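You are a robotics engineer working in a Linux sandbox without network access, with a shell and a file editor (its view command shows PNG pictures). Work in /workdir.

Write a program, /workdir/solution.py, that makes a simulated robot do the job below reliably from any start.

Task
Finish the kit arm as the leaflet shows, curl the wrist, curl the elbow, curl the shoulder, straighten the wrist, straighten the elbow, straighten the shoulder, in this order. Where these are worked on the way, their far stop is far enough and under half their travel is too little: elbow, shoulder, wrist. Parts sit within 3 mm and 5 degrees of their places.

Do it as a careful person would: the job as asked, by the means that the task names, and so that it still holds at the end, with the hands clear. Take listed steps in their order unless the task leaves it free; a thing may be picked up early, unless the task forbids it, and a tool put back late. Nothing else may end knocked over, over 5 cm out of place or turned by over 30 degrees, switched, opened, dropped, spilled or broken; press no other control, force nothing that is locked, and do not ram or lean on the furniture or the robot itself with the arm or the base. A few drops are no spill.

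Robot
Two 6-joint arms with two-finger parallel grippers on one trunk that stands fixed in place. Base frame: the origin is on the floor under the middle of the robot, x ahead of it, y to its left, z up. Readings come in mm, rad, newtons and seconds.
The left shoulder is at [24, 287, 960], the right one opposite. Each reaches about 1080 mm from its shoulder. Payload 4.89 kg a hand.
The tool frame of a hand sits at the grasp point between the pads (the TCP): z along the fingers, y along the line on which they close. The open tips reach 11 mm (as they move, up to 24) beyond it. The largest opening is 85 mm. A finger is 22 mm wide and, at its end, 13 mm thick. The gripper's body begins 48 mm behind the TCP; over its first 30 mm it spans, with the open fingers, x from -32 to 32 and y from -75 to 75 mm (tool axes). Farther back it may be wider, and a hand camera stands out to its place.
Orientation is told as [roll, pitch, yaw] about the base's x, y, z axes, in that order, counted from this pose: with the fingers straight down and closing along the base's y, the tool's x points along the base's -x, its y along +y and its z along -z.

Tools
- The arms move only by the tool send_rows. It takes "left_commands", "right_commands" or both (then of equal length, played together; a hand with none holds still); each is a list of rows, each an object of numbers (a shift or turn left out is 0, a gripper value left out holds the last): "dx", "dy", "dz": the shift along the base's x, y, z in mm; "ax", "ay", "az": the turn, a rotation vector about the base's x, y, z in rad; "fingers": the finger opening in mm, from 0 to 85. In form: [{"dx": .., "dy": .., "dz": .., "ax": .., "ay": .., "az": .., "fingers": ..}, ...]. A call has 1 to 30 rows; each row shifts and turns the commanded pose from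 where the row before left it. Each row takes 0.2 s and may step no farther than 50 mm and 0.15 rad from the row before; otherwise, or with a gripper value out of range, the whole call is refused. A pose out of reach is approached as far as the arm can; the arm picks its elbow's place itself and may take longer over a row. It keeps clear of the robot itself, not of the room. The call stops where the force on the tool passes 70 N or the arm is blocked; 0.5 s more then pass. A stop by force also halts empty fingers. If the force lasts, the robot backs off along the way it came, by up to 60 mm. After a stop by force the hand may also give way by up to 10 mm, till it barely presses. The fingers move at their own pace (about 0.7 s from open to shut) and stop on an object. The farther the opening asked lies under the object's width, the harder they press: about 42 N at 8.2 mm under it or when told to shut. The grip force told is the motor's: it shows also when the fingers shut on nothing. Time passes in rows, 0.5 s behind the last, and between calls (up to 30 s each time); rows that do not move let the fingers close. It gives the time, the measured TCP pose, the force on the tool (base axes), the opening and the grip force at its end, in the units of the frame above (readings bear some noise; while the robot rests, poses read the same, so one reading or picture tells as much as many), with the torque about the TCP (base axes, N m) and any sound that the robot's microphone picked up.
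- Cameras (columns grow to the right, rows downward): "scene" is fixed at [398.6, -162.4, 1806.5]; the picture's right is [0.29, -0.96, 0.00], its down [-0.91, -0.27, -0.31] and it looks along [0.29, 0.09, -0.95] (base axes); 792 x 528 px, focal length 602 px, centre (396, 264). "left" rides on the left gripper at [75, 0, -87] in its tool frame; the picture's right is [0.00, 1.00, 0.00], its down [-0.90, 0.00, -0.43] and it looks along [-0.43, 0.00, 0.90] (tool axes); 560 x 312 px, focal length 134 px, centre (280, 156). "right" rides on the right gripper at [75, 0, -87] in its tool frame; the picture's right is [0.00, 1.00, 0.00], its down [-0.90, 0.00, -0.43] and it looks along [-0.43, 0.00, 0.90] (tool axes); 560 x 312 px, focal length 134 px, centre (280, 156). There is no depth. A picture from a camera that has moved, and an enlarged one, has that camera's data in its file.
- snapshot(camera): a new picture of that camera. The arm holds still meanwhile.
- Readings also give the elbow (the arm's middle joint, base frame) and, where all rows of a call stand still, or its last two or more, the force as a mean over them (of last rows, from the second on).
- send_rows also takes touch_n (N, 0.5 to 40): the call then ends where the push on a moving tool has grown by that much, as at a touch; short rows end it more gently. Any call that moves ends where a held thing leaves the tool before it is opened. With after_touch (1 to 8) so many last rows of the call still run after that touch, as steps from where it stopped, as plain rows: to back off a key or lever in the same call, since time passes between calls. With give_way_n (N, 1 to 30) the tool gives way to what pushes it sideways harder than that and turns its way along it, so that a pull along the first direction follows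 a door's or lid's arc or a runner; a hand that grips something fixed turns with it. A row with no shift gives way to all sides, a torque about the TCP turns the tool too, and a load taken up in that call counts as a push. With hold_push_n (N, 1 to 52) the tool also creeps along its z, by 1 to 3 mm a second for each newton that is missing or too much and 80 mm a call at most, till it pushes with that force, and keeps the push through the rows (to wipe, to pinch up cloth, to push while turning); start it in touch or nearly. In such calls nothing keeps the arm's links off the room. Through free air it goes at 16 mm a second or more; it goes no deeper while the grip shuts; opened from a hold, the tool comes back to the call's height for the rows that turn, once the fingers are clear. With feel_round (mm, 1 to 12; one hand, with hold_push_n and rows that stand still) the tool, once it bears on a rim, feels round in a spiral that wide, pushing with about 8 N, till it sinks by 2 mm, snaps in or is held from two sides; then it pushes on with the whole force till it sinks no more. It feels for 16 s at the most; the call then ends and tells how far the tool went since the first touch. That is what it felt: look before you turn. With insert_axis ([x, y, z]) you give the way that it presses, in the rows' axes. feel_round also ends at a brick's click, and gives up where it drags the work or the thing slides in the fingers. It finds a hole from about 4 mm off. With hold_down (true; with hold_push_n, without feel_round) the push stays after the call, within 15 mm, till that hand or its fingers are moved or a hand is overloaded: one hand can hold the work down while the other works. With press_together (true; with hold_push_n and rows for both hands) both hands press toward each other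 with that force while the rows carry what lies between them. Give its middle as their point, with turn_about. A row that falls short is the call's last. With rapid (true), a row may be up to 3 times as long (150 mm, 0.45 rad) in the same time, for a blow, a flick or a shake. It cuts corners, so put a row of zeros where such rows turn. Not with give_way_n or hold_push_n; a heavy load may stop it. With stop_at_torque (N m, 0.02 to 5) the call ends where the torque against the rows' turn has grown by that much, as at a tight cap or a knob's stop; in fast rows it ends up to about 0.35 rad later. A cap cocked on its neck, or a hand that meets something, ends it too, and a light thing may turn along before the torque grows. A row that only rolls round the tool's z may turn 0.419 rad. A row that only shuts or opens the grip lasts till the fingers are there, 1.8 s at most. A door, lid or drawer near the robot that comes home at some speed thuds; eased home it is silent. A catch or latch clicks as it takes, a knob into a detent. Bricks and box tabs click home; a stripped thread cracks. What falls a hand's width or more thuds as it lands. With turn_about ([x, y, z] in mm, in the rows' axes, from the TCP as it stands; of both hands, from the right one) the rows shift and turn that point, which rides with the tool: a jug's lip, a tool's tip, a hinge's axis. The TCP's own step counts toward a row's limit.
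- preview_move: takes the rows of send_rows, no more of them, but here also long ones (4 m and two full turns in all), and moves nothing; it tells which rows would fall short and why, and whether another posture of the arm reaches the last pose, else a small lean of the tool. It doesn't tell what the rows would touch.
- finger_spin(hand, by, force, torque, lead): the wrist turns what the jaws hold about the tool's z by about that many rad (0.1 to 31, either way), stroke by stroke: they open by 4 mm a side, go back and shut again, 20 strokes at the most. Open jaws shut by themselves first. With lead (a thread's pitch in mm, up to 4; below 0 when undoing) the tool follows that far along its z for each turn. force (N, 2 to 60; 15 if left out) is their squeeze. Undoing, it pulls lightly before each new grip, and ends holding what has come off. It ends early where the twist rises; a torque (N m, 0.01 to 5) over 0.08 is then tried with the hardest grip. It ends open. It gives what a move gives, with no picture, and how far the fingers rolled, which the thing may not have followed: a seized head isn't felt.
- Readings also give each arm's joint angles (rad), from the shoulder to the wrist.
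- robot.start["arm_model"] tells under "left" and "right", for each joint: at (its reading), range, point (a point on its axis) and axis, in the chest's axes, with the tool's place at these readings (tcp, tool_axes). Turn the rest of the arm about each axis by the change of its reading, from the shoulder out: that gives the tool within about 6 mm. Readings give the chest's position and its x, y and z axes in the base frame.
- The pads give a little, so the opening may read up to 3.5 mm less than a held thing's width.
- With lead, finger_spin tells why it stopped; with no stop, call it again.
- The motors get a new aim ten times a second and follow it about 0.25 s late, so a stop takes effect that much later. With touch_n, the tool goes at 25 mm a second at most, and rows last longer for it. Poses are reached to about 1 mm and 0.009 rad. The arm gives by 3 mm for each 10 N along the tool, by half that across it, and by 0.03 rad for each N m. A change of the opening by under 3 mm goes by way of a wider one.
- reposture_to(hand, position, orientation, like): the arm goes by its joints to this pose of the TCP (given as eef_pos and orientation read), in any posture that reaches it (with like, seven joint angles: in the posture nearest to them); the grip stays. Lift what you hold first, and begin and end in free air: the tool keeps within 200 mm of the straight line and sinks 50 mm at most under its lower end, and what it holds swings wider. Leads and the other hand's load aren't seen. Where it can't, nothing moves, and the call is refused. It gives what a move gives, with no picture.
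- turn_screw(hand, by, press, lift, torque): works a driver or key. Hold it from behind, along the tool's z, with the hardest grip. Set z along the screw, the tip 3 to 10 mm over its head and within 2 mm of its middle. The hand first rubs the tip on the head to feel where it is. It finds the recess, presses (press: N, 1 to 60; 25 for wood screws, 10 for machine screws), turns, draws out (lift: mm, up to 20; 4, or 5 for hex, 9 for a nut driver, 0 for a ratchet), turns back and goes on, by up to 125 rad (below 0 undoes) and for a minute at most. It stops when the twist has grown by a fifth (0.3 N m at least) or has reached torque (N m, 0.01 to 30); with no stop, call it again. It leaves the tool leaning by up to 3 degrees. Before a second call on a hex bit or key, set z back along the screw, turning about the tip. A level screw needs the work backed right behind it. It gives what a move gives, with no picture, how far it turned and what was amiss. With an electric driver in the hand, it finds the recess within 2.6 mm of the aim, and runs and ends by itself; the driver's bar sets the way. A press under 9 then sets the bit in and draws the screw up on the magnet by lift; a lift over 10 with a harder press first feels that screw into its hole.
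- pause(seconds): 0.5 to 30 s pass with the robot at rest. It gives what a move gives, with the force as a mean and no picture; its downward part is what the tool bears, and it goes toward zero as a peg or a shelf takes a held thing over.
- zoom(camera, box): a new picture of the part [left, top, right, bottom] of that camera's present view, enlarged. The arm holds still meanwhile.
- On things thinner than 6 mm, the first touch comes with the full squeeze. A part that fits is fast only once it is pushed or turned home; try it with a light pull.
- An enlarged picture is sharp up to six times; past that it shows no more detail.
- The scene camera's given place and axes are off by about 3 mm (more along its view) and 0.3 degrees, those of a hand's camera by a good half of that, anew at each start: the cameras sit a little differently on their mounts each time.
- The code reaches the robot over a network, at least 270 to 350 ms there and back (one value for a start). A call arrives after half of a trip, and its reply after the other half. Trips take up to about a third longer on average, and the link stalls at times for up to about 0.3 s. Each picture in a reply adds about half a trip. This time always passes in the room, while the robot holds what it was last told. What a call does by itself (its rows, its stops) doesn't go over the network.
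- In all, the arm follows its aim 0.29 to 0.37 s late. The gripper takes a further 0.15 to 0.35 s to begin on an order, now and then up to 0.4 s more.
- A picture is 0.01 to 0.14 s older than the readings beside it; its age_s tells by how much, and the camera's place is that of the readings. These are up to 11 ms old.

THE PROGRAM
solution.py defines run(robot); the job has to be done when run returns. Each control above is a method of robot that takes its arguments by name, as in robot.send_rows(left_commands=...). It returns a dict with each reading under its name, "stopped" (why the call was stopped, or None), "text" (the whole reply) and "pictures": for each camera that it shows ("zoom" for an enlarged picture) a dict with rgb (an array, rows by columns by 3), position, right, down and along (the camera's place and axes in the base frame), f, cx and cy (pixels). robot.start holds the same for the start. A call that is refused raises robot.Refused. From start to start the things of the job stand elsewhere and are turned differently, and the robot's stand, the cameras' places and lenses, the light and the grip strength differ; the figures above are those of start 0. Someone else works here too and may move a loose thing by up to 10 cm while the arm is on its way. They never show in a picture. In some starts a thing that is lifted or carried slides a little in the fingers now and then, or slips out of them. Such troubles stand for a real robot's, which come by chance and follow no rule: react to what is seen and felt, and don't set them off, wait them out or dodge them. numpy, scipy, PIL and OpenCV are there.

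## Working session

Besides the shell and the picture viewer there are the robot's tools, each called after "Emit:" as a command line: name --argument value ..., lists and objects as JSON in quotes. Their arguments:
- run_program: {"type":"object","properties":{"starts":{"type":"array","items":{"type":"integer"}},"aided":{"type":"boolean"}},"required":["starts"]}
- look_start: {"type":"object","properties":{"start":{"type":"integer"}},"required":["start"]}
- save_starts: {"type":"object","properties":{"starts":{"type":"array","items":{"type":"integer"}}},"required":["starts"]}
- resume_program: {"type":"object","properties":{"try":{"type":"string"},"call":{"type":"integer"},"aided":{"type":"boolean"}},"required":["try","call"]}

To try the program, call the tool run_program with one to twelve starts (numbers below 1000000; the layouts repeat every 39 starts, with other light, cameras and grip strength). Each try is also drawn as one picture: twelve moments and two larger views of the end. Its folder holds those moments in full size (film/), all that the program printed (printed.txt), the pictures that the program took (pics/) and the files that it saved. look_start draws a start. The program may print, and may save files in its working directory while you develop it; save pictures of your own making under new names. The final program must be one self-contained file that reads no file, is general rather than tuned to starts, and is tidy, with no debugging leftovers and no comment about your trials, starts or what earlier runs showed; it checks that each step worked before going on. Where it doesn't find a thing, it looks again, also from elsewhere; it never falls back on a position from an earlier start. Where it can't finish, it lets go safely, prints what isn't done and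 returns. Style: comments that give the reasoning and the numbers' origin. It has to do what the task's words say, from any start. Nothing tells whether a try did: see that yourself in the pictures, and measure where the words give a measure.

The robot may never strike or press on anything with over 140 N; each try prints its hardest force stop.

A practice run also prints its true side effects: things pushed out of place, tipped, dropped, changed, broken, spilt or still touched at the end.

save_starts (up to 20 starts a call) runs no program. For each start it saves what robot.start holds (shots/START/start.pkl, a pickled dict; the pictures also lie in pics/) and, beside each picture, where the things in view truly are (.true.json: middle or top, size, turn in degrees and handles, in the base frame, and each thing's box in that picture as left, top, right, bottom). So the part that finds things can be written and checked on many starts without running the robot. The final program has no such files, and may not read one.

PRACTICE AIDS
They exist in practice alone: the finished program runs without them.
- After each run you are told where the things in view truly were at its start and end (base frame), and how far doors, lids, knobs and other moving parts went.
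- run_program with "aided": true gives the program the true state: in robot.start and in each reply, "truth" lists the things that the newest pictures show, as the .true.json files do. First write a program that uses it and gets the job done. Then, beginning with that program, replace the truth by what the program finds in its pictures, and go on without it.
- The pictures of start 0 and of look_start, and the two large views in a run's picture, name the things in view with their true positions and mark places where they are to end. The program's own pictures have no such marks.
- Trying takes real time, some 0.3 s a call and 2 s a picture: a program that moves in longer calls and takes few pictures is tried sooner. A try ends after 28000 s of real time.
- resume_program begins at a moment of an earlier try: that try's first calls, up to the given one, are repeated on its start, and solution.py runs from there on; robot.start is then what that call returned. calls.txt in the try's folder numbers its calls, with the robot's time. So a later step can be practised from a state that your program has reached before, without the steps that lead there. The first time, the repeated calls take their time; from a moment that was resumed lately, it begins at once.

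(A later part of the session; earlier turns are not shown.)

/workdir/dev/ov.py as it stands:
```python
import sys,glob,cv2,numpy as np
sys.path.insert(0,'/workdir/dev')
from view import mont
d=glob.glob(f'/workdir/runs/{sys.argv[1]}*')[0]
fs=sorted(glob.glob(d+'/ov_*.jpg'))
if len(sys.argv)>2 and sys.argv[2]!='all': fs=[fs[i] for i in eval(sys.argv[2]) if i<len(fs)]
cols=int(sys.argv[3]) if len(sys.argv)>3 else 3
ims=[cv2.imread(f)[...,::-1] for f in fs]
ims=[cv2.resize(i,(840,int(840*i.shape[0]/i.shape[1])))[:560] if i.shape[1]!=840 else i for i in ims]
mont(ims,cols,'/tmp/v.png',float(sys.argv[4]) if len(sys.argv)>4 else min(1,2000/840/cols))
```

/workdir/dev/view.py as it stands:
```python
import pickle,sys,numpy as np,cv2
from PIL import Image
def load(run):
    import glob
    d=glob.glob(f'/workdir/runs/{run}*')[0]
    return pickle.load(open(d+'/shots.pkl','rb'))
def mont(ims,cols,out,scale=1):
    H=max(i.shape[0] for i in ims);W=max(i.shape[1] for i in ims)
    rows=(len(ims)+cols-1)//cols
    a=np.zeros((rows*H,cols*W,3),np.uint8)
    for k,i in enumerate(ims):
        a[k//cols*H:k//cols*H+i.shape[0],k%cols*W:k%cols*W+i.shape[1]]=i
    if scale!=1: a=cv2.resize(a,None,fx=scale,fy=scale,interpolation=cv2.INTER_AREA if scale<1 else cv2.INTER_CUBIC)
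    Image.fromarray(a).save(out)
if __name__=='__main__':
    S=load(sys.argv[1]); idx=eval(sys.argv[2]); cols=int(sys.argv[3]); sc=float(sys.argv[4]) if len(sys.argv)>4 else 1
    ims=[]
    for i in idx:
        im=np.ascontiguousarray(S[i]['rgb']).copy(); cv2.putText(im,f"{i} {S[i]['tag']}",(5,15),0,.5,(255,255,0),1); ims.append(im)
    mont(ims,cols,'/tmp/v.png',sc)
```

Emit:
run_program --starts '[12,51]' --aided true

```text
start 12: the program ran to its end; ended at 327 s after 197 calls; force stops 0; side effects: none; picture: runs/011_start12/film.png
truly, at the start (base frame, mm): green battery pack middle [517.0, 83.0, 751.0], turned -150.0 degrees; black servo board middle [508.0, 194.0, 751.0], turned 120.0 degrees; red receiver stick middle [483.0, -47.0, 750.0], turned 65.0 degrees; purple claw servo middle [619.0, -159.0, 759.0], turned 32.0 degrees; white claw middle [534.0, -43.0, 768.0], turned -27.0 degrees; wrist middle [658.0, 0.0, 997.0], turned to 0.0 degrees (shut 0.0, open 50.0); elbow middle [658.0, 0.0, 948.0], turned to 0.0 degrees (shut 0.0, open 80.0); shoulder middle [658.0, 0.0, 872.0], turned to 0.0 degrees (shut 0.0, open 30.0); flanged rod bearing middle [563.0, 291.0, 760.0], turned -90.0 degrees; black bump stop middle [503.0, 291.0, 750.0], turned -90.0 degrees; flanged rod bearing middle [563.0, 353.0, 760.0], turned -90.0 degrees; black bump stop middle [503.0, 353.0, 750.0], turned -90.0 degrees
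truly, at the end (base frame, mm): green battery pack middle [517.0, 83.0, 751.0], turned -150.0 degrees; black servo board middle [623.0, 105.0, 763.0], turned -90.0 degrees; red receiver stick middle [557.0, 143.0, 750.0], turned -60.0 degrees; purple claw servo middle [658.0, 0.0, 1015.0], turned 91.0 degrees; white claw middle [658.0, 0.0, 1043.0], turned -89.0 degrees; wrist middle [658.0, 0.0, 997.0], turned to 0.0 degrees (shut 0.0, open 50.0); elbow middle [658.0, 0.0, 948.0], turned to 0.0 degrees (shut 0.0, open 80.0); shoulder middle [658.0, 0.0, 872.0], turned to 0.0 degrees (shut 0.0, open 30.0); kit arm leaflet middle [875.0, 33.0, 875.0], turned -89.0 degrees
truly, parts that move: wrist turns from 0 (shut) to 50 (open) degrees: 0 at the start, 0 to 2.2 on the way, 0 at the end; elbow turns from 0 (shut) to 80 (open) degrees: 0 at the start, 0 to 0.1 on the way, 0 at the end; shoulder turns from 0 (shut) to 30 (open) degrees: 0 at the start, 0 to 0.3 on the way, 0 at the end
 11.01 | 0.22 0.20 0.06 t=302 p=[6.5920e+02 4.0000e-01 1.0625e+03] lag=[-1.2 -0.  -1.3] [-0. -1.  4.] F=[-1.  -0.6 -1.1] T=[-0.02 -0.03 -0.01] gap=18.8 g=31.6 
rel 0.08 1.57 10.50 | 0.16 0.31 0.06 t=304 p=[ 6.594e+02 -6.000e-01  1.062e+03] lag=[-1.  -1.  -0.3] [ 2. -0.  4.] F=[-0.7 -0.1 -0.3] T=[0.04 0.   0.  ] gap=18.8 g=31.8 
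rel -0.37 1.31 9.91 | 0.22 0.08 0.06 t=305 p=[ 659.1    0.  1061.4] lag=[-1.3 -0.4  0.6] [-2. -1.  4.] F=[-1.6 -1.3  5.8] T=[-0.06  0.07  0.01] gap=18.8 g=32.2 
rel 0.05 0.92 9.51 | 0.10 0.20 0.18 t=306 p=[ 6.588e+02 -5.000e-01  1.061e+03] lag=[-1.6 -0.9  1.7] [-0.  1.  6.] F=[-4.  -0.2  8.6] T=[-0.02  0.15  0.06] gap=18.8 g=32.3 
rel 0.13 -0.05 3.53 | -0.18 0.20 0.06 t=307 p=[ 6.581e+02 -6.000e-01  1.055e+03] lag=[-2.3 -1.  -1.3] [-0.  6.  4.] F=[-3.6 -2.2  2.7] T=[0.   0.19 0.03] gap=18.8 g=31.7  heard: snap
rel 0.10 -0.05 3.53 | -0.18 0.09 0.06 t=309 p=[ 6.581e+02 -5.000e-01  1.055e+03] lag=[-2.3 -0.9  0.2] [-2.  6.  4.] F=[-5.1 -5.1  6.1] T=[-0.07  0.21  0.02] gap=18.8 g=31.9 
rel 0.12 -0.11 3.53 | -0.13 0.20 0.06 t=310 p=[ 6.580e+02 -6.000e-01  1.055e+03] lag=[-2.4 -1.   1.7] [-0.  5.  4.] F=[-3.6 -1.9  8.1] T=[-0.05  0.2   0.  ] gap=18.8 g=31.8 
rel 0.22 -0.14 3.53 | -0.01 0.20 0.06 t=311 p=[ 6.579e+02 -7.000e-01  1.055e+03] lag=[-2.5 -1.1  4.7] [-0.  3.  4.] F=[-3.2 -2.4 13.6] T=[-0.02  0.26  0.03] gap=18.8 g=31.8 
rel 0.15 -0.06 3.52 | 0.10 0.31 0.06 t=312 p=[ 6.579e+02 -7.000e-01  1.055e+03] lag=[-2.5 -1.1  7.7] [2. 1. 4.] F=[-4.2 -2.1 19.7] T=[-0.07  0.3  -0.01] gap=18.8 g=31.9 
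rel 0.15 0.05 3.52 | 0.27 0.31 0.06 t=314 p=[ 6.579e+02 -7.000e-01  1.055e+03] lag=[-2.5 -1.1 10.7] [ 2. -2.  4.] F=[-4.4 -2.6 25.5] T=[-0.09  0.26 -0.01] gap=18.8 g=31.5 
pressed rel seat 1.09 -0.34 2.87 | -0.23 0.89 -0.06 0.7377205455308731
pull 1.31 -0.34 2.87 | -0.52 1.01 -0.06 t=318 p=[ 6.581e+02 -1.000e+00  1.055e+03] lag=[-2.3 -1.4 -1.5] [4. 3. 4.] F=[-3.8  0.4  2.8] T=[0.09 0.08 0.  ] gap=18.8 g=31.7 
pull 1.31 -0.54 2.87 | -0.52 1.01 -0.06 t=319 p=[ 6.579e+02 -1.000e+00  1.055e+03] lag=[-2.5 -1.4 -3. ] [4. 3. 4.] F=[-3.7  1.2 -1.2] T=[0.1  0.05 0.01] gap=18.8 g=31.8 
pull 1.31 -0.54 2.87 | -0.52 1.01 -0.06 t=320 p=[ 6.579e+02 -1.000e+00  1.055e+03] lag=[-2.5 -1.4 -4.5] [4. 3. 4.] F=[-4.4  1.1 -1.3] T=[ 0.08  0.07 -0.02] gap=18.8 g=31.4 
back t=322 p=[ 6.578e+02 -7.000e-01  1.055e+03] lag=[-2.6 -1.1  2. ] [2. 1. 4.] F=[-3.3 -1.3  8. ] T=[-0.02  0.12  0.02] gap=18.8 g=31.6 
left rel seat 1.05 -0.20 2.47 | -0.50 -0.27 0.31 0.7032276446121566

start 51: the program ran to its end; ended at 270 s after 174 calls; force stops 0; side effects: none; picture: runs/011_start51/film.png
truly, at the start (base frame, mm): green battery pack middle [517.0, 83.0, 751.0], turned -150.0 degrees; black servo board middle [508.0, 194.0, 751.0], turned 120.0 degrees; red receiver stick middle [483.0, -47.0, 750.0], turned 65.0 degrees; purple claw servo middle [619.0, -159.0, 759.0], turned 32.0 degrees; white claw middle [534.0, -43.0, 768.0], turned -27.0 degrees; wrist middle [658.0, 0.0, 997.0], turned to 0.0 degrees (shut 0.0, open 50.0); elbow middle [658.0, 0.0, 948.0], turned to 0.0 degrees (shut 0.0, open 80.0); shoulder middle [658.0, 0.0, 872.0], turned to 0.0 degrees (shut 0.0, open 30.0)
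truly, at the end (base frame, mm): green battery pack middle [517.0, 83.0, 751.0], turned -150.0 degrees; black servo board middle [623.0, 105.0, 763.0], turned -90.0 degrees; red receiver stick middle [623.0, 99.0, 774.0], turned -90.0 degrees; purple claw servo middle [658.0, 0.0, 1015.0], turned 90.0 degrees; white claw middle [658.0, 0.0, 1043.0], turned -90.0 degrees; wrist middle [658.0, 0.0, 997.0], turned to 0.0 degrees (shut 0.0, open 50.0); elbow middle [658.0, 0.0, 948.0], turned to 0.0 degrees (shut 0.0, open 80.0); shoulder middle [658.0, 0.0, 872.0], turned to 0.0 degrees (shut 0.0, open 30.0); kit arm leaflet middle [875.0, 33.0, 875.0], turned -89.0 degrees
truly, parts that move: wrist turns from 0 (shut) to 50 (open) degrees: 0 at the start, 0 to 0 on the way, 0 at the end; elbow turns from 0 (shut) to 80 (open) degrees: 0 at the start, 0 to 0.1 on the way, 0 at the end; shoulder turns from 0 (shut) to 30 (open) degrees: 0 at the start, 0 to 1 on the way, 0 at the end
+00  1.0609e+03] lag=[-1.9 -1.4  0.2] [-3. -2. -2.] F=[ 0.  -0.2  4.6] T=[-0.09  0.02 -0.02] gap=19.3 g=34.3 
rel 0.13 -0.05 6.36 | 0.15 -0.35 0.03 t=249 p=[ 6.5770e+02 -1.0000e-01  1.0575e+03] lag=[-1.9 -0.5 -1.7] [-3. -2.  0.] F=[ 1.2 -1.2 -0.2] T=[-0.03 -0.06  0.01] gap=18.6 g=34.1 
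rel 0.21 0.05 5.26 | 0.15 -0.30 0.03 t=250 p=[ 6.5780e+02 -2.0000e-01  1.0564e+03] lag=[-1.8 -0.6 -1.3] [-2. -2.  0.] F=[ 0.4 -0.1 -0.2] T=[ 0.01 -0.05  0.  ] gap=18.6 g=33.6 
rel 0.05 0.45 4.86 | 0.15 -0.35 -0.09 t=251 p=[ 658.2    0.  1056. ] lag=[-1.4 -0.4 -0.2] [-3. -2. -2.] F=[-0.6 -2.3  3.1] T=[-0.09  0.03 -0.02] gap=18.6 g=33.3 
rel 0.61 0.17 3.87 | 0.04 -0.41 -0.09 t=252 p=[ 6.580e+02 -5.000e-01  1.055e+03] lag=[-1.6 -0.9  0.3] [-4.  0. -2.] F=[-1.8 -2.8  3.2] T=[-0.05  0.05  0.  ] gap=18.6 g=34.1  heard: snap
rel 0.67 0.25 3.87 | 0.15 -0.35 -0.09 t=254 p=[ 6.580e+02 -6.000e-01  1.055e+03] lag=[-1.6 -1.   1.8] [-3. -2. -2.] F=[-2.  -3.4  6. ] T=[-0.03  0.05 -0.01] gap=18.6 g=33.9 
rel 0.67 0.15 3.87 | 0.15 -0.35 -0.09 t=255 p=[ 6.579e+02 -6.000e-01  1.055e+03] lag=[-1.7 -1.   3.3] [-3. -2. -2.] F=[-2.  -3.2  9.3] T=[-0.09  0.06  0.02] gap=18.6 g=33.6 
rel 0.67 0.18 3.77 | 0.21 -0.35 -0.09 t=256 p=[ 6.5790e+02 -6.0000e-01  1.0549e+03] lag=[-1.7 -1.   6.2] [-4. -3. -2.] F=[-2.7 -3.3 16. ] T=[-0.14  0.14  0.02] gap=18.6 g=33.5 
rel 0.63 0.08 3.77 | 0.21 -0.30 -0.09 t=257 p=[ 6.5780e+02 -6.0000e-01  1.0549e+03] lag=[-1.8 -1.   9.2] [-3. -3. -2.] F=[-2.2 -3.6 21.4] T=[-0.14  0.13 -0.03] gap=18.6 g=33.7 
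rel 0.63 0.24 3.77 | 0.44 -0.30 -0.08 t=258 p=[ 6.5780e+02 -6.0000e-01  1.0549e+03] lag=[-1.8 -1.  12.2] [-3. -7. -2.] F=[-2.9 -4.2 27.3] T=[-0.12  0.15  0.01] gap=18.6 g=34.2 
pressed rel seat 1.66 0.06 3.89 | 0.12 0.13 0.10 0.6793873661232958
pull 1.64 0.01 3.89 | -0.11 0.01 0.10 t=262 p=[ 6.5790e+02 -5.0000e-01  1.0549e+03] lag=[-1.7 -0.9 -1.5] [-5. -3. -2.] F=[-0.1 -3.7  2. ] T=[-0.05 -0.06  0.02] gap=18.6 g=34.4 
pull 1.66 0.08 3.89 | 0.01 0.13 0.10 t=263 p=[ 6.5790e+02 -6.0000e-01  1.0549e+03] lag=[-1.7 -1.  -3. ] [-3. -5. -2.] F=[ 2.2 -1.2 -1.9] T=[ 0.03 -0.13  0.03] gap=18.6 g=33.8 
pull 1.76 0.07 3.89 | -0.16 0.13 0.10 t=264 p=[ 6.5800e+02 -7.0000e-01  1.0549e+03] lag=[-1.6 -1.1 -4.5] [-2. -2. -2.] F=[-0.8 -0.6 -4.7] T=[ 0.04 -0.06  0.  ] gap=18.6 g=33.9 
back t=265 p=[ 6.5790e+02 -7.0000e-01  1.0549e+03] lag=[-1.7 -1.1  2. ] [-3. -5. -2.] F=[-0.8 -1.1  6.7] T=[-0.01  0.   -0.01] gap=18.6 g=33.6 
left rel seat 1.41 -0.08 3.40 | -0.22 -0.52 0.58 0.6472487076049552
```

```bash
cd /workdir; cat > dev/pp.py <<'E'
import re,sys
for l in sys.stdin:
    l=re.sub(r'-?\d\.\d+e[+-]\d+',lambda m:f'{float(m.group()):.1f}',l); l=re.sub(r' p=\[[^\]]*\]','',l); l=re.sub(r' +',' ',l); l=re.sub(r' T=\[[^\]]*\]','',l); l=re.sub(r' g=\S+','',l);l=re.sub(r' t=\S+','',l)
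    print(l.rstrip())
E
python3 dev/pp.py < runs/011_start12/printed.txt | head -85
```

```text
survey 657.71 -0.05 741.16 | -0.00 0.00 -0.10 cam 78.03 0.42 -90.84 | -25.46 -0.11 90.26 [0.76 0.56 0.62 0. ]
black servo board 507.60 193.54 742.01 | -0.00 -0.00 119.56 0.702122420713619
settled 2 [0.2 0.36 0.36] [-0. 0. 1.]
down lag=[-1.5 1.6 1.5] [-0. 0. 1.] F=[0. 0.1 0.2] gap=64.2
shut lag=[-1.6 1.6 1.5] [-0. 0. 1.] F=[0.3 0.1 0.5] gap=46.0
expected in hand 0.26 0.27 27.19 | 180.00 0.00 -179.92
seen in hand 0.10 0.48 27.32 | 179.69 -0.16 -179.79 0.7452865206088605
over lag=[-1.2 0.6 0.3] [-1. -2. 1.] F=[-1. 0. 1.2] gap=46.0
seen in hand -0.11 0.52 27.67 | 179.64 -0.15 -179.78 0.6905214785560987 seat 623.42 104.92 753.29 | -0.11 -0.07 -90.09
settled 3 [ 0.12 -0.13 0.95] [-0. -3. 0.]
rel 0.45 0.08 7.65 | 0.16 -0.01 0.02 lag=[-2.5 0.7 -0.7] [-0. -3. 0.] F=[ 0.4 -0.6 -0.2] gap=46.0
rel 1.09 0.13 6.75 | 0.04 0.11 0.02 lag=[-2.4 -0. -0.1] [ 2. -1. 0.] F=[-2.7 -0.1 -0.4] gap=46.0
rel 0.95 0.18 6.25 | -0.07 -0.01 0.02 lag=[-2.3 0.2 0.9] [-0. 1. 0.] F=[-4.1 -0.2 1.3] gap=46.0
rel 0.27 0.13 4.95 | 0.04 -0.07 0.08 lag=[-2.4 0.9 1.1] [-1. -1. 1.] F=[-2.8 -1.1 2.2] gap=46.0
rel 0.32 0.09 4.55 | 0.16 0.05 0.08 lag=[-2.5 0.8 2.2] [ 1. -3. 1.] F=[-1.8 0.5 4.6] gap=46.0
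rel 0.21 -0.01 3.55 | 0.16 0.05 0.08 lag=[-2.6 0.9 2.7] [ 1. -3. 1.] F=[-1.6 0.4 5.8] gap=46.0
rel 0.41 0.09 2.75 | 0.16 0.05 0.08 lag=[-2.5 0.7 3.4] [ 1. -3. 1.] F=[-3.2 0.8 7.9] gap=46.0
rel 0.21 0.24 2.25 | 0.04 0.05 -0.03 lag=[-2.3 0.9 4.4] [ 1. -1. -1.] F=[-4.7 -0.3 10.6] gap=46.0
rel 0.38 0.30 -0.05 | 0.16 0.11 -0.03 lag=[-2.3 0.7 5.1] [ 2. -3. -1.] F=[-2.6 0.7 9.3] gap=46.0 heard: snap
rel 0.48 0.29 -0.15 | -0.07 0.11 -0.03 lag=[-2.2 0.6 8. ] [ 2. 1. -1.] F=[-5.3 2.9 17.2] gap=46.0
rel 0.48 0.29 -0.25 | -0.07 0.11 -0.03 lag=[-2.2 0.6 10.9] [ 2. 1. -1.] F=[-6.9 2.2 24.8] gap=46.0
rel 0.48 0.30 -0.35 | 0.16 0.11 0.08 lag=[-2.3 0.6 13.8] [ 2. -3. 1.] F=[-7.3 3.4 31.1] gap=46.0
rel 0.41 0.40 -1.35 | 0.16 0.05 -0.03 lag=[-2.2 0.7 15.8] [ 1. -3. -1.] F=[-10.1 4.7 33.7] gap=46.0
pressed rel seat 0.45 0.06 -0.38 | -0.11 0.27 0.09 0.7296193990272621
pull 0.45 -0.04 -0.38 | -0.11 0.27 0.09 lag=[-2.3 0.7 -1.5] [ 1. -3. -1.] F=[ 1.2 -0.6 -5.8] gap=46.0
back lag=[-2.3 0.7 2. ] [ 1. -3. -1.] F=[-1.6 0.7 2.8] gap=46.0
left rel seat 0.26 0.01 0.15 | -0.31 0.55 0.07 0.7349561238946241
red receiver stick 483.64 -47.30 742.05 | 0.00 -0.00 65.32 0.7830702159342025
settled 2 [-0.94 0.6 -0.11] [-1. 2. -4.]
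down lag=[-2.7 0.6 0.8] [-1. 0. 1.] F=[ 0. -0.4 0.5] gap=28.3
shut lag=[-2.8 0.7 0.6] [-1. 0. 1.] F=[ 0.8 0.8 -0.4] gap=15.8
expected in hand -0.13 1.27 30.65 | 179.94 0.11 -0.25
seen in hand -0.90 0.51 31.93 | -179.84 -0.11 0.46 0.8270572135627731
over lag=[-45.5 -1.1 5.5] [ 7. -5. 1313.] F=[ 0.4 0. -0.1] gap=10.4 left hand out of reach, approached as far as the arm can: row 1 (row 1: joint 6 at its end (1 is at the shoulder); short by 4.0 mm and 0.122 rad)
seen in hand 0.02 0.92 33.88 | 179.95 -0.46 -0.62 0.4208404604632802 seat 622.88 98.28 766.11 | -0.34 0.44 -89.98
settled 7 [-46.28 -8.91 5.21] [ 14. -18. 1313.]
rel 8.84 -45.44 12.89 | 0.53 0.01 75.22 lag=[-302.8 -36.6 35.1] [ -10. 7. -713.] F=[ 0. 0.3 -0.3] gap=10.4
rel 8.95 -45.33 10.89 | 0.53 0.01 75.22 lag=[-302.7 -36.7 34.6] [ -10. 7. -713.] F=[0. 0.7 0.1] gap=10.4
rel 10.06 -44.92 9.80 | 0.53 0.01 75.22 lag=[-302.3 -37.8 35. ] [ -10. 7. -713.] F=[-0.2 0. -1.1] gap=10.4
rel 9.98 -44.81 7.80 | 0.53 0.01 75.22 lag=[-302.2 -37.7 34.5] [ -10. 7. -713.] F=[-0.7 0.6 0.1] gap=10.4
rel 8.89 -45.21 6.69 | 0.53 0.01 75.22 lag=[-302.6 -36.6 34.9] [ -10. 7. -713.] F=[ 0.7 0.1 -0.3] gap=10.4
rel 9.29 -45.50 5.89 | 0.53 0.01 75.22 lag=[-302.9 -37. 35.6] [ -10. 7. -713.] F=[ 0.4 0. -0.3] gap=10.4
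rel 8.81 -44.39 3.80 | 0.53 0.01 75.22 lag=[-301.8 -36.5 35. ] [ -10. 7. -713.] F=[-0.8 0.7 -0.7] gap=10.4
rel 9.12 -45.08 2.19 | 0.53 0.01 75.22 lag=[-302.5 -36.8 34.9] [ -10. 7. -713.] F=[-0.1 -0.2 0.3] gap=10.4
rel 7.83 -45.57 0.98 | 0.53 0.01 75.22 lag=[-303. -35.5 35.2] [ -10. 7. -713.] F=[ 0.3 -0.3 0.5] gap=10.4
rel 8.34 -44.56 -0.61 | 0.53 0.01 75.22 lag=[-302. -36. 35.1] [ -10. 7. -713.] F=[ 1.8 -0.6 -1. ] gap=10.4
rel 8.06 -44.25 -2.51 | 0.53 0.01 75.22 lag=[-301.7 -35.7 34.7] [ -10. 7. -713.] F=[ 0.1 0.9 -0.3] gap=10.4
rel 8.47 -44.54 -4.31 | 0.53 0.01 75.22 lag=[-302. -36.1 34.4] [ -10. 7. -713.] F=[ 0.7 -0.1 -0.2] gap=10.4
rel 8.38 -44.33 -5.81 | 0.53 0.01 75.22 lag=[-301.8 -36. 34.4] [ -10. 7. -713.] F=[ 0.9 0.5 -0.4] gap=10.4
rel 8.39 -44.42 -6.91 | 0.53 0.01 75.22 lag=[-301.9 -36. 34.8] [ -10. 7. -713.] F=[ 0.2 0.5 -1.2] gap=10.4
rel 8.41 -44.51 -9.31 | 0.53 0.01 75.22 lag=[-302. -36. 33.9] [ -10. 7. -713.] F=[-0.4 0.5 -0.5] gap=10.4
rel 9.31 -43.81 -9.70 | 0.53 0.01 75.22 lag=[-301.3 -36.9 35. ] [ -10. 7. -713.] F=[ 0.1 0. -0.3] gap=10.4
rel 8.43 -44.30 -11.71 | 0.53 0.01 75.22 lag=[-301.8 -36. 34.5] [ -10. 7. -713.] F=[-0.7 -0.6 0.2] gap=10.4
rel 9.54 -43.99 -12.80 | 0.53 0.01 75.22 lag=[-301.5 -37.1 34.9] [ -10. 7. -713.] F=[-0.8 -0.1 0.2] gap=10.4
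rel 9.23 -44.14 -13.60 | 0.41 -0.10 75.22 lag=[-301.7 -36.7 35.6] [ -12. 5. -713.] F=[ 0.2 -1. 2.7] gap=10.4
rel 9.25 -44.18 -13.70 | 0.53 0.01 75.22 lag=[-301.7 -36.8 37. ] [ -10. 7. -713.] F=[-0.5 -0.6 5. ] gap=10.4
rel 9.37 -43.82 -14.10 | 0.53 -0.11 75.22 lag=[-301.4 -36.9 38.1] [ -10. 5. -713.] F=[-1.3 0. 7. ] gap=10.4
rel 9.60 -43.39 -14.59 | 0.64 -0.11 75.22 lag=[-301. -37.2 39.1] [ -8. 6. -713.] F=[-1.4 -0.2 8. ] gap=10.4
rel 10.35 -42.98 -15.18 | 0.30 -0.39 75.22 lag=[-300.7 -37.7 41.5] [ -14. -0. -713.] F=[ 0.3 -0.2 14.4] gap=10.4
rel 10.57 -43.12 -15.28 | 0.29 -0.51 75.11 lag=[-300.9 -37.9 44.4] [ -13. -2. -715.] F=[-2.3 0. 19.8] gap=10.4
pressed rel seat 9.50 -43.29 -18.45 | 1.63 -0.40 75.05 0.7391365954036296
pull 7.49 -45.73 17.82 | 1.86 0.12 75.11 lag=[-302.8 -36.4 34.8] [ -10. 7. -714.] F=[-1. -0.4 -1.2] gap=10.4
pull 7.58 -45.74 19.72 | 1.86 0.12 75.11 lag=[-302.8 -36.5 35.2] [ -10. 7. -714.] F=[ 0. -0.4 -0.1] gap=10.4
pull 7.67 -45.85 20.52 | 1.86 0.12 75.11 lag=[-302.9 -36.6 34.5] [ -10. 7. -714.] F=[ 0.8 -0.1 -0.1] gap=10.4
back lag=[-301.9 -36.8 35. ] [ -10. 7. -714.] F=[ 0.4 -1. -0.1] gap=10.4
left rel seat 7.70 -45.65 14.71 | 1.72 0.04 74.48 0.079147288770145
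survey 657.84 -0.15 742.47 | -0.06 0.09 0.11 cam 75.69 -2.09 -86.27 | -25.73 0.28 89.89 [0.7 0.3 0.12 0. 0.72 0.13]
purple claw servo 619.75 -159.34 742.31 | 0.00 -0.00 32.12 0.8020584041288246
settled 2 [-0.15 0.44 0.09] [ 3. -1. 3.]
down lag=[-1. -0. -0.3] [-1. 3. 5.] F=[-0.5 -0.3 -0.4] gap=30.1
shut lag=[-0.9 -0. -0.3] [-1. 3. 5.] F=[-1.2 0.5 0.2] gap=12.3
expected in hand 0.26 -0.47 37.59 | 179.89 -0.11 -179.80
seen in hand -1.91 -0.81 39.68 | -179.53 0.34 -179.62 0.5717457036523922
over lag=[-0.6 -1.1 -2.4] [ 4. -0. -0.] F=[0.7 1.1 0.4] gap=12.0
seen in hand -1.78 -0.89 39.19 | 179.91 1.51 -179.02 0.6840891104179614 seat 658.30 -0.46 1000.74 | 0.25 0.07 90.16
settled 7 [-0.57 0.18 0.13] [-2. -1. -3.]
rel 0.17 0.56 10.03 | -0.08 0.14 -0.16 lag=[-1.5 -1.9 -1.8] [-2. -1. -3.] F=[-0.3 -0.4 -0.7] gap=12.0
rel 1.07 0.85 8.93 | -0.08 0.14 -0.16 lag=[-1.8 -1. -1.4] [-2. -1. -3.] F=[0.6 0.2 0. ] gap=12.0
rel 1.28 0.64 7.03 | -0.08 0.14 -0.16 lag=[-1.6 -0.8 -1.8] [-2. -1. -3.] F=[-0.6 -0.2 0.2] gap=12.0
rel 1.58 -0.07 5.73 | -0.08 0.14 -0.16 lag=[-0.9 -0.5 -1.6] [-2. -1. -3.] F=[ 0.3 -0.1 0.1] gap=12.0
rel 1.28 0.35 4.93 | -0.19 0.14 -0.27 lag=[-1.4 -0.8 -0.9] [-2. -3. -5.] F=[ 1.5 -0.2 1.6] gap=12.0
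rel 1.36 0.15 4.53 | -0.19 0.02 -0.27 lag=[-1.2 -0.8 0.2] [-0. -3. -5.] F=[0.7 0.8 3.3] gap=12.0
rel 1.06 0.01 4.23 | -0.25 0.02 -0.21 lag=[-1.1 -1.1 1.4] [-0. -4. -4.] F=[3.3 1.1 3.6] gap=12.0
rel 0.86 -0.10 0.83 | -0.25 0.02 -0.21 lag=[-1. -1.3 -0.5] [-0. -4. -4.] F=[3.2 1.4 1.4] gap=12.0
rel 0.99 0.01 -0.27 | -0.36 0.13 -0.21 lag=[-1.2 -1.1 -0.1] [-2. -6. -4.] F=[3.8 0. 1.1] gap=12.0Exception ignored on flushing sys.stdout:
BrokenPipeError: [Errno 32] Broken pipe
```

```bash
cd /workdir; python3 dev/pp.py < runs/011_start51/printed.txt | grep -v "F=\[[^]]* -\?[01]\.[0-9]* *\] gap=[0-9.]*$" | head -75
```

```text
survey 658.08 -0.03 740.80 | -0.00 0.00 0.05 cam 76.08 3.12 -86.84 | -25.60 -0.25 90.14 [0.73 0.54 0.65 0. ]
black servo board 507.56 193.60 741.66 | -0.00 0.00 119.60 0.7401352787440822
settled 2 [-0.26 0.2 0. ] [-3. 1. -1.]
expected in hand 0.25 -0.18 26.94 | 179.89 0.11 179.92
seen in hand 0.43 0.83 27.53 | 179.59 0.10 179.95 0.6525853988096246
seen in hand 0.41 0.84 27.59 | 179.48 0.16 -179.92 0.674724265272203 seat 623.66 105.09 752.38 | -0.18 -0.12 -89.95
settled 3 [ 0.14 -0.26 -0.07] [4. 1. 1.]
rel -0.05 0.10 6.34 | -0.05 0.24 0.08 lag=[-1.3 0.7 1. ] [ 6. -0. 6.] F=[0.1 0.1 2.2] gap=46.0
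rel 0.05 0.10 5.14 | -0.05 0.24 0.08 lag=[-1.3 0.6 1.3] [ 6. -0. 6.] F=[0.6 0.9 3.7] gap=46.0
rel 0.15 0.10 4.94 | -0.05 0.24 0.08 lag=[-1.3 0.5 2.6] [ 6. -0. 6.] F=[0.2 0.1 4.6] gap=46.0
rel 0.15 0.11 3.74 | -0.05 0.24 0.08 lag=[-1.3 0.5 2.9] [ 6. -0. 6.] F=[-1.2 0.6 7.8] gap=46.0
rel 0.05 0.31 3.04 | -0.05 0.24 0.08 lag=[-1.1 0.6 3.7] [ 6. -0. 6.] F=[-1.9 0.4 9.2] gap=46.0
rel 0.30 0.32 0.34 | -0.05 0.13 0.08 lag=[-1.1 0.4 4. ] [ 4. -0. 6.] F=[-1. 1.7 10.2] gap=46.0 heard: snap
rel 0.33 0.33 0.23 | -0.22 0.07 -0.03 lag=[-1. 0.4 6.9] [3. 3. 4.] F=[-2.2 1.8 13.6] gap=46.0
rel 0.33 0.33 0.23 | -0.22 0.07 -0.03 lag=[-1. 0.4 9.9] [3. 3. 4.] F=[-5.1 3.6 20.6] gap=46.0
rel 0.33 0.33 0.23 | -0.22 0.07 -0.03 lag=[-1. 0.4 12.9] [3. 3. 4.] F=[-6.8 3.2 27.1] gap=46.0
rel 0.43 0.39 -0.07 | -0.11 0.07 -0.03 lag=[-1. 0.3 15.6] [3. 1. 4.] F=[-8.3 4.5 33.6] gap=46.0
pressed rel seat 0.34 0.04 -0.30 | -0.19 0.10 0.12 0.7433136577512955
pull 0.29 -0.06 -0.20 | -0.19 0.21 0.12 lag=[-1.1 0.3 -1.4] [5. 1. 4.] F=[ 1.7 1.4 -3.8] gap=46.0
pull 0.29 -0.06 -0.20 | -0.19 0.21 0.12 lag=[-1.1 0.3 -2.9] [5. 1. 4.] F=[ 2.7 2.1 -7.7] gap=46.0
back lag=[-1.1 0.3 2.1] [5. 1. 4.] F=[-1. 0.7 2.3] gap=46.0
left rel seat 0.23 0.01 0.21 | -0.36 0.54 0.06 0.7245716503386055
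red receiver stick 483.34 -46.67 741.99 | -0.00 -0.00 65.19 0.7616221739639548
settled 2 [-0.34 0.07 -0.14] [ 5. -0. -2.]
expected in hand -0.09 0.30 30.91 | 179.89 -0.23 -0.13
seen in hand -0.92 0.76 32.84 | -179.49 -0.19 -0.20 0.7769983482847918
seen in hand -0.34 0.92 32.05 | -179.55 -0.37 -0.41 0.6225768414194585 seat 622.71 98.43 766.06 | -0.34 0.36 -89.98
settled 5 [ 0.14 -0.18 0.51] [ 0. 3. -0.]
rel -0.13 -0.50 5.11 | -0.18 -0.39 0.05 lag=[-1.6 0.6 2.3] [-7. 3. 1.] F=[-1.7 0.2 3.3] gap=16.0
rel 0.04 -0.49 4.21 | -0.18 -0.50 0.04 lag=[-1.6 0.5 2.9] [-9. 3. 1.] F=[-2.1 1.8 5.3] gap=16.0
rel 0.07 -0.52 3.81 | -0.24 -0.56 0.10 lag=[-1.6 0.5 4. ] [-10. 4. 2.] F=[-1.7 1.2 7.5] gap=16.0
rel 0.21 -0.65 3.11 | -0.13 -0.79 0.04 lag=[-1.8 0.5 4.8] [-14. 2. 1.] F=[-2.5 2.5 9.9] gap=16.0
rel 0.08 -0.34 1.81 | -0.30 -0.90 -0.02 lag=[-1.4 0.7 6.5] [-16. 5. -0.] F=[-7.9 0.4 13.7] gap=16.0
rel 0.06 -0.90 -0.49 | -0.25 -1.19 0.15 lag=[-2. 0.9 7.2] [-21. 4. 3.] F=[-4. 3.1 13.5] gap=16.0 heard: snap
rel 0.06 -0.83 -0.80 | -0.13 -1.19 0.16 lag=[-2. 0.9 9.9] [-21. 2. 3.] F=[-5. 4. 20.7] gap=16.0
rel -0.04 -0.53 -1.29 | -0.13 -1.19 0.16 lag=[-1.7 1. 12.4] [-21. 2. 3.] F=[-7.6 5.1 26.9] gap=16.0
rel -0.00 -0.53 -1.49 | -0.13 -1.25 0.21 lag=[-1.7 1. 15.2] [-22. 2. 4.] F=[-9.1 5.9 34.8] gap=16.0
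pressed rel seat 0.21 -0.48 -0.23 | -0.65 -0.63 0.67 0.7962968549619107
pull 0.05 -0.68 0.27 | -0.82 -0.34 0.55 lag=[-1.8 1. -2.5] [-17. 5. 2.] F=[-2. 2.5 -5.8] gap=16.0
back lag=[-1.8 1. 2.6] [-17. 4. 2.] F=[-1.5 1.4 4.2] gap=16.0
left rel seat -0.05 -0.34 0.01 | -1.90 -0.49 -0.39 0.8485650816219354
survey 657.97 0.12 741.87 | -0.10 -0.20 0.07 cam 74.86 -1.00 -87.26 | -25.47 0.03 89.99 [0.72 0.31 0.13 0. 0.7 0.7 ]
purple claw servo 618.81 -158.92 742.25 | -0.00 -0.00 32.44 0.7459450100530899
settled 2 [0.69 0.32 0.65] [ 2. -2. 1.]
expected in hand 0.83 0.06 38.05 | 179.94 -0.11 -179.95
seen in hand 0.16 0.15 38.86 | 179.78 -1.10 179.80 0.46510512692646216
seen in hand -1.38 0.22 39.80 | 179.88 1.47 179.69 0.6707962550474321 seat 657.66 -0.39 1000.35 | -0.07 0.56 90.09
settled 1 [-0.1 -0.24 -0.08] [ 3. -4. 2.]
rel -0.87 0.06 -3.29 | -0.22 -0.19 0.12 lag=[-0.3 -1.2 -0.5] [-1. -3. 4.] F=[ 0.7 -0.6 3. ] gap=11.9
rel 0.38 0.04 -4.18 | -0.10 -0.54 0.12 lag=[-0.2 -0.2 0.1] [ 5. -1. 4.] F=[-0.3 0.2 3.4] gap=11.9 heard: snap
rel 0.50 -0.00 -4.18 | -0.16 -0.42 0.12 lag=[-0.2 -0. 1.6] [ 3. -2. 4.] F=[-0.3 0.4 6.7] gap=11.9
rel 0.50 0.06 -4.18 | -0.22 -0.71 0.12 lag=[-0.3 -0.2 3.1] [ 8. -3. 4.] F=[0.6 1.1 8.8] gap=11.9
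rel 0.40 -0.02 -4.18 | -0.33 -0.71 0.01 lag=[-0.3 -0.3 6.1] [ 8. -5. 2.] F=[-0.1 1.8 13.9] gap=12.3
rel 0.30 -0.18 -4.18 | -0.56 -0.71 0.02 lag=[-0.3 -0.4 9.1] [ 8. -9. 2.] F=[ 2.3 1.1 19.3] gap=12.3
rel 0.50 -0.16 -4.27 | -0.68 -0.71 0.02 lag=[-0.4 -0.2 12. ] [ 8. -11. 2.] F=[ 1.8 0. 24.6] gap=12.3
rel 0.66 -0.20 -4.37 | -0.73 -0.65 0.02 lag=[-0.4 -0. 14.9] [ 7. -12. 2.] F=[ 0.7 -1. 31. ] gap=12.3
pressed rel seat 1.50 -0.06 -2.85 | -0.26 -0.03 -0.00 0.6180000280389402
pull 1.23 0.13 -2.94 | 0.31 0.08 -0.02 lag=[-0.2 -0.2 -3.1] [ 5. -2. 2.] F=[ 2.7 1.7 -4. ] gap=12.5
pull 1.03 0.19 -2.84 | 0.54 0.08 -0.03 lag=[-0.1 -0.4 -4.5] [5. 2. 2.] F=[ 0. 0.7 -8.5] gap=12.5
back lag=[-0.2 0.1 2. ] [7. 0. 4.] F=[ 0.8 -0.3 7. ] gap=12.2
left rel seat 0.71 -0.08 -2.25 | -0.15 -0.96 -0.19 0.7135345205869161
white claw 534.29 -42.86 741.82 | -0.00 -0.00 -27.11 0.7168945993134926
settled 2 [-0.09 -0.94 0.6 ] [-4. 2. -5.]
expected in hand 0.30 0.98 37.97 | -179.71 0.00 179.72
seen in hand 0.17 0.42 38.57 | -179.61 -0.36 -179.69 0.6894467389871849
seen in hand 0.35 0.49 38.75 | -179.48 -0.76 -179.94 0.7119516363256443 seat 658.05 0.37 1012.39 | 0.08 0.94 -90.10
settled 2 [-0.06 -0.19 -0.14] [-5. -1. 0.]
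rel 0.97 -0.05 9.78 | 0.15 -0.35 -0.09 lag=[-1.9 -1.4 0.2] [-3. -2. -2.] F=[ 0. -0.2 4.6] gap=19.3
rel 0.05 0.45 4.86 | 0.15 -0.35 -0.09 lag=[-1.4 -0.4 -0.2] [-3. -2. -2.] F=[-0.6 -2.3 3.1] gap=18.6
rel 0.61 0.17 3.87 | 0.04 -0.41 -0.09 lag=[-1.6 -0.9 0.3] [-4. 0. -2.] F=[-1.8 -2.8 3.2] gap=18.6 heard: snap
rel 0.67 0.25 3.87 | 0.15 -0.35 -0.09 lag=[-1.6 -1. 1.8] [-3. -2. -2.] F=[-2. -3.4 6. ] gap=18.6
rel 0.67 0.15 3.87 | 0.15 -0.35 -0.09 lag=[-1.7 -1. 3.3] [-3. -2. -2.] F=[-2. -3.2 9.3] gap=18.6
rel 0.67 0.18 3.77 | 0.21 -0.35 -0.09 lag=[-1.7 -1. 6.2] [-4. -3. -2.] F=[-2.7 -3.3 16. ] gap=18.6
rel 0.63 0.08 3.77 | 0.21 -0.30 -0.09 lag=[-1.8 -1. 9.2] [-3. -3. -2.] F=[-2.2 -3.6 21.4] gap=18.6
rel 0.63 0.24 3.77 | 0.44 -0.30 -0.08 lag=[-1.8 -1. 12.2] [-3. -7. -2.] F=[-2.9 -4.2 27.3] gap=18.6
```

```bash
cd /workdir; python3 dev/ov.py 011_start51 "[0,1,2,3,10,11,12,13,18,19,20,21,22,23,24,25,26,27]" 3; ls runs/011_start51/pics | head -4; python3 - <<'E'
import pickle,json,glob,numpy as np
for run in ('011_start12','011_start51'):
    V=pickle.load(open(f'runs/{run}/views.pkl','rb')); J=sorted(f for f in glob.glob(f'runs/{run}/pics/*zoom*.json') if 'true' not in f)
    print(len(V),len(J))
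    for v,f in zip(V,J):
        j=json.load(open(f)); T=v['tools'][v['cam']]
        print(v['cam'],np.round(np.array(j['position'])-T[:3,3]-T[:3,:3]@[75,0,-87.6],1),j.get('age_s'),round(v['f']),end=' | ')
    print()
E
```

```text
000_left.json
000_left.png
000_right.json
000_right.png
28 28
left [-1.  -0.1 -0.2] 0.026 802 | left [-1.1 -0.2  0.3] 0.033 324 | left [-0.4 -0.1  0. ] 0.047 536 | left [-0.5 -0.2  0. ] 0.028 381 | left [-0.8 -0.1 -0.2] 0.031 674 | left [-0.5 -0.5 -0.1] 0.044 586 | left [-0.9 -0.4  0.1] 0.042 349 | left [-0.9 -0.2  0. ] 0.029 439 | left [-0.5 -0.2  0. ] 0.03 577 | left [-1.3  0.2 -0.2] 0.031 802 | left [-0.4 -0.1  0.5] 0.031 802 | left [-0.4 -0.2 -0.1] 0.019 335 | left [-0.6  0.1  0.1] 0.039 633 | left [-0.3  0.1  0.2] 0.018 802 | right [ 1.5 -1.5  0.1] 0.023 802 | right [ 0.9 -1.3 -0.1] 0.027 325 | right [ 0.9 -1.3 -0.3] 0.045 528 | right [ 1.  -1.2  0.1] 0.026 376 | right [ 0.5 -1.4 -0.1] 0.034 802 | right [ 0.9 -1.3 -0. ] 0.048 802 | right [ 0.9 -1.3  0.1] 0.033 420 | right [ 0.5 -1.2  0.1] 0.044 565 | right [ 1.1 -1.7 -0. ] 0.049 786 | right [ 0.5 -1.5 -0.4] 0.032 788 | right [ 0.8 -1.4  0.2] 0.043 506 | right [ 0.8 -1.4 -0. ] 0.035 291 | right [ 0.5 -0.9 -0.2] 0.03 372 | right [ 0.8 -1.3 -0.3] 0.035 545 | 
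28 28
left [0.1 1.3 0.2] 0.067 802 | left [ 0.2  1.2 -0.2] 0.075 325 | left [0.8 0.7 0.3] 0.093 532 | left [0.4 0.7 0.2] 0.078 377 | left [0.3 0.5 0.2] 0.082 656 | left [ 0.9  0.5 -0. ] 0.069 564 | left [0.5 0.8 0.5] 0.081 336 | left [0.2 0.9 0.2] 0.08 422 | left [0.8 1.1 0. ] 0.086 560 | left [0.5 0.7 0.1] 0.071 802 | left [0.6 0.9 0. ] 0.069 802 | left [0.3 0.8 0.1] 0.082 453 | left [ 0.6  0.5 -0. ] 0.082 606 | left [0.8 0.8 0. ] 0.079 796 | right [-2.   0.9  0. ] 0.063 802 | right [-2.   0.8  0. ] 0.09 327 | right [-2.1  0.8 -0.1] 0.095 535 | right [-1.7  0.8 -0.1] 0.087 382 | right [-2.   0.7  0.1] 0.081 802 | right [-2.1  0.8 -0.1] 0.076 802 | right [-1.8  0.6 -0.4] 0.076 412 | right [-1.8  0.9  0.1] 0.069 572 | right [-2.   0.6  0. ] 0.091 802 | right [-2.1  0.9  0.3] 0.075 790 | right [-1.8  0.9  0. ] 0.067 512 | right [-2.   0.9 -0.4] 0.08 297 | right [-1.6  0.8  0.2] 0.093 378 | right [-2.1  0.6  0.2] 0.088 554 | 
```

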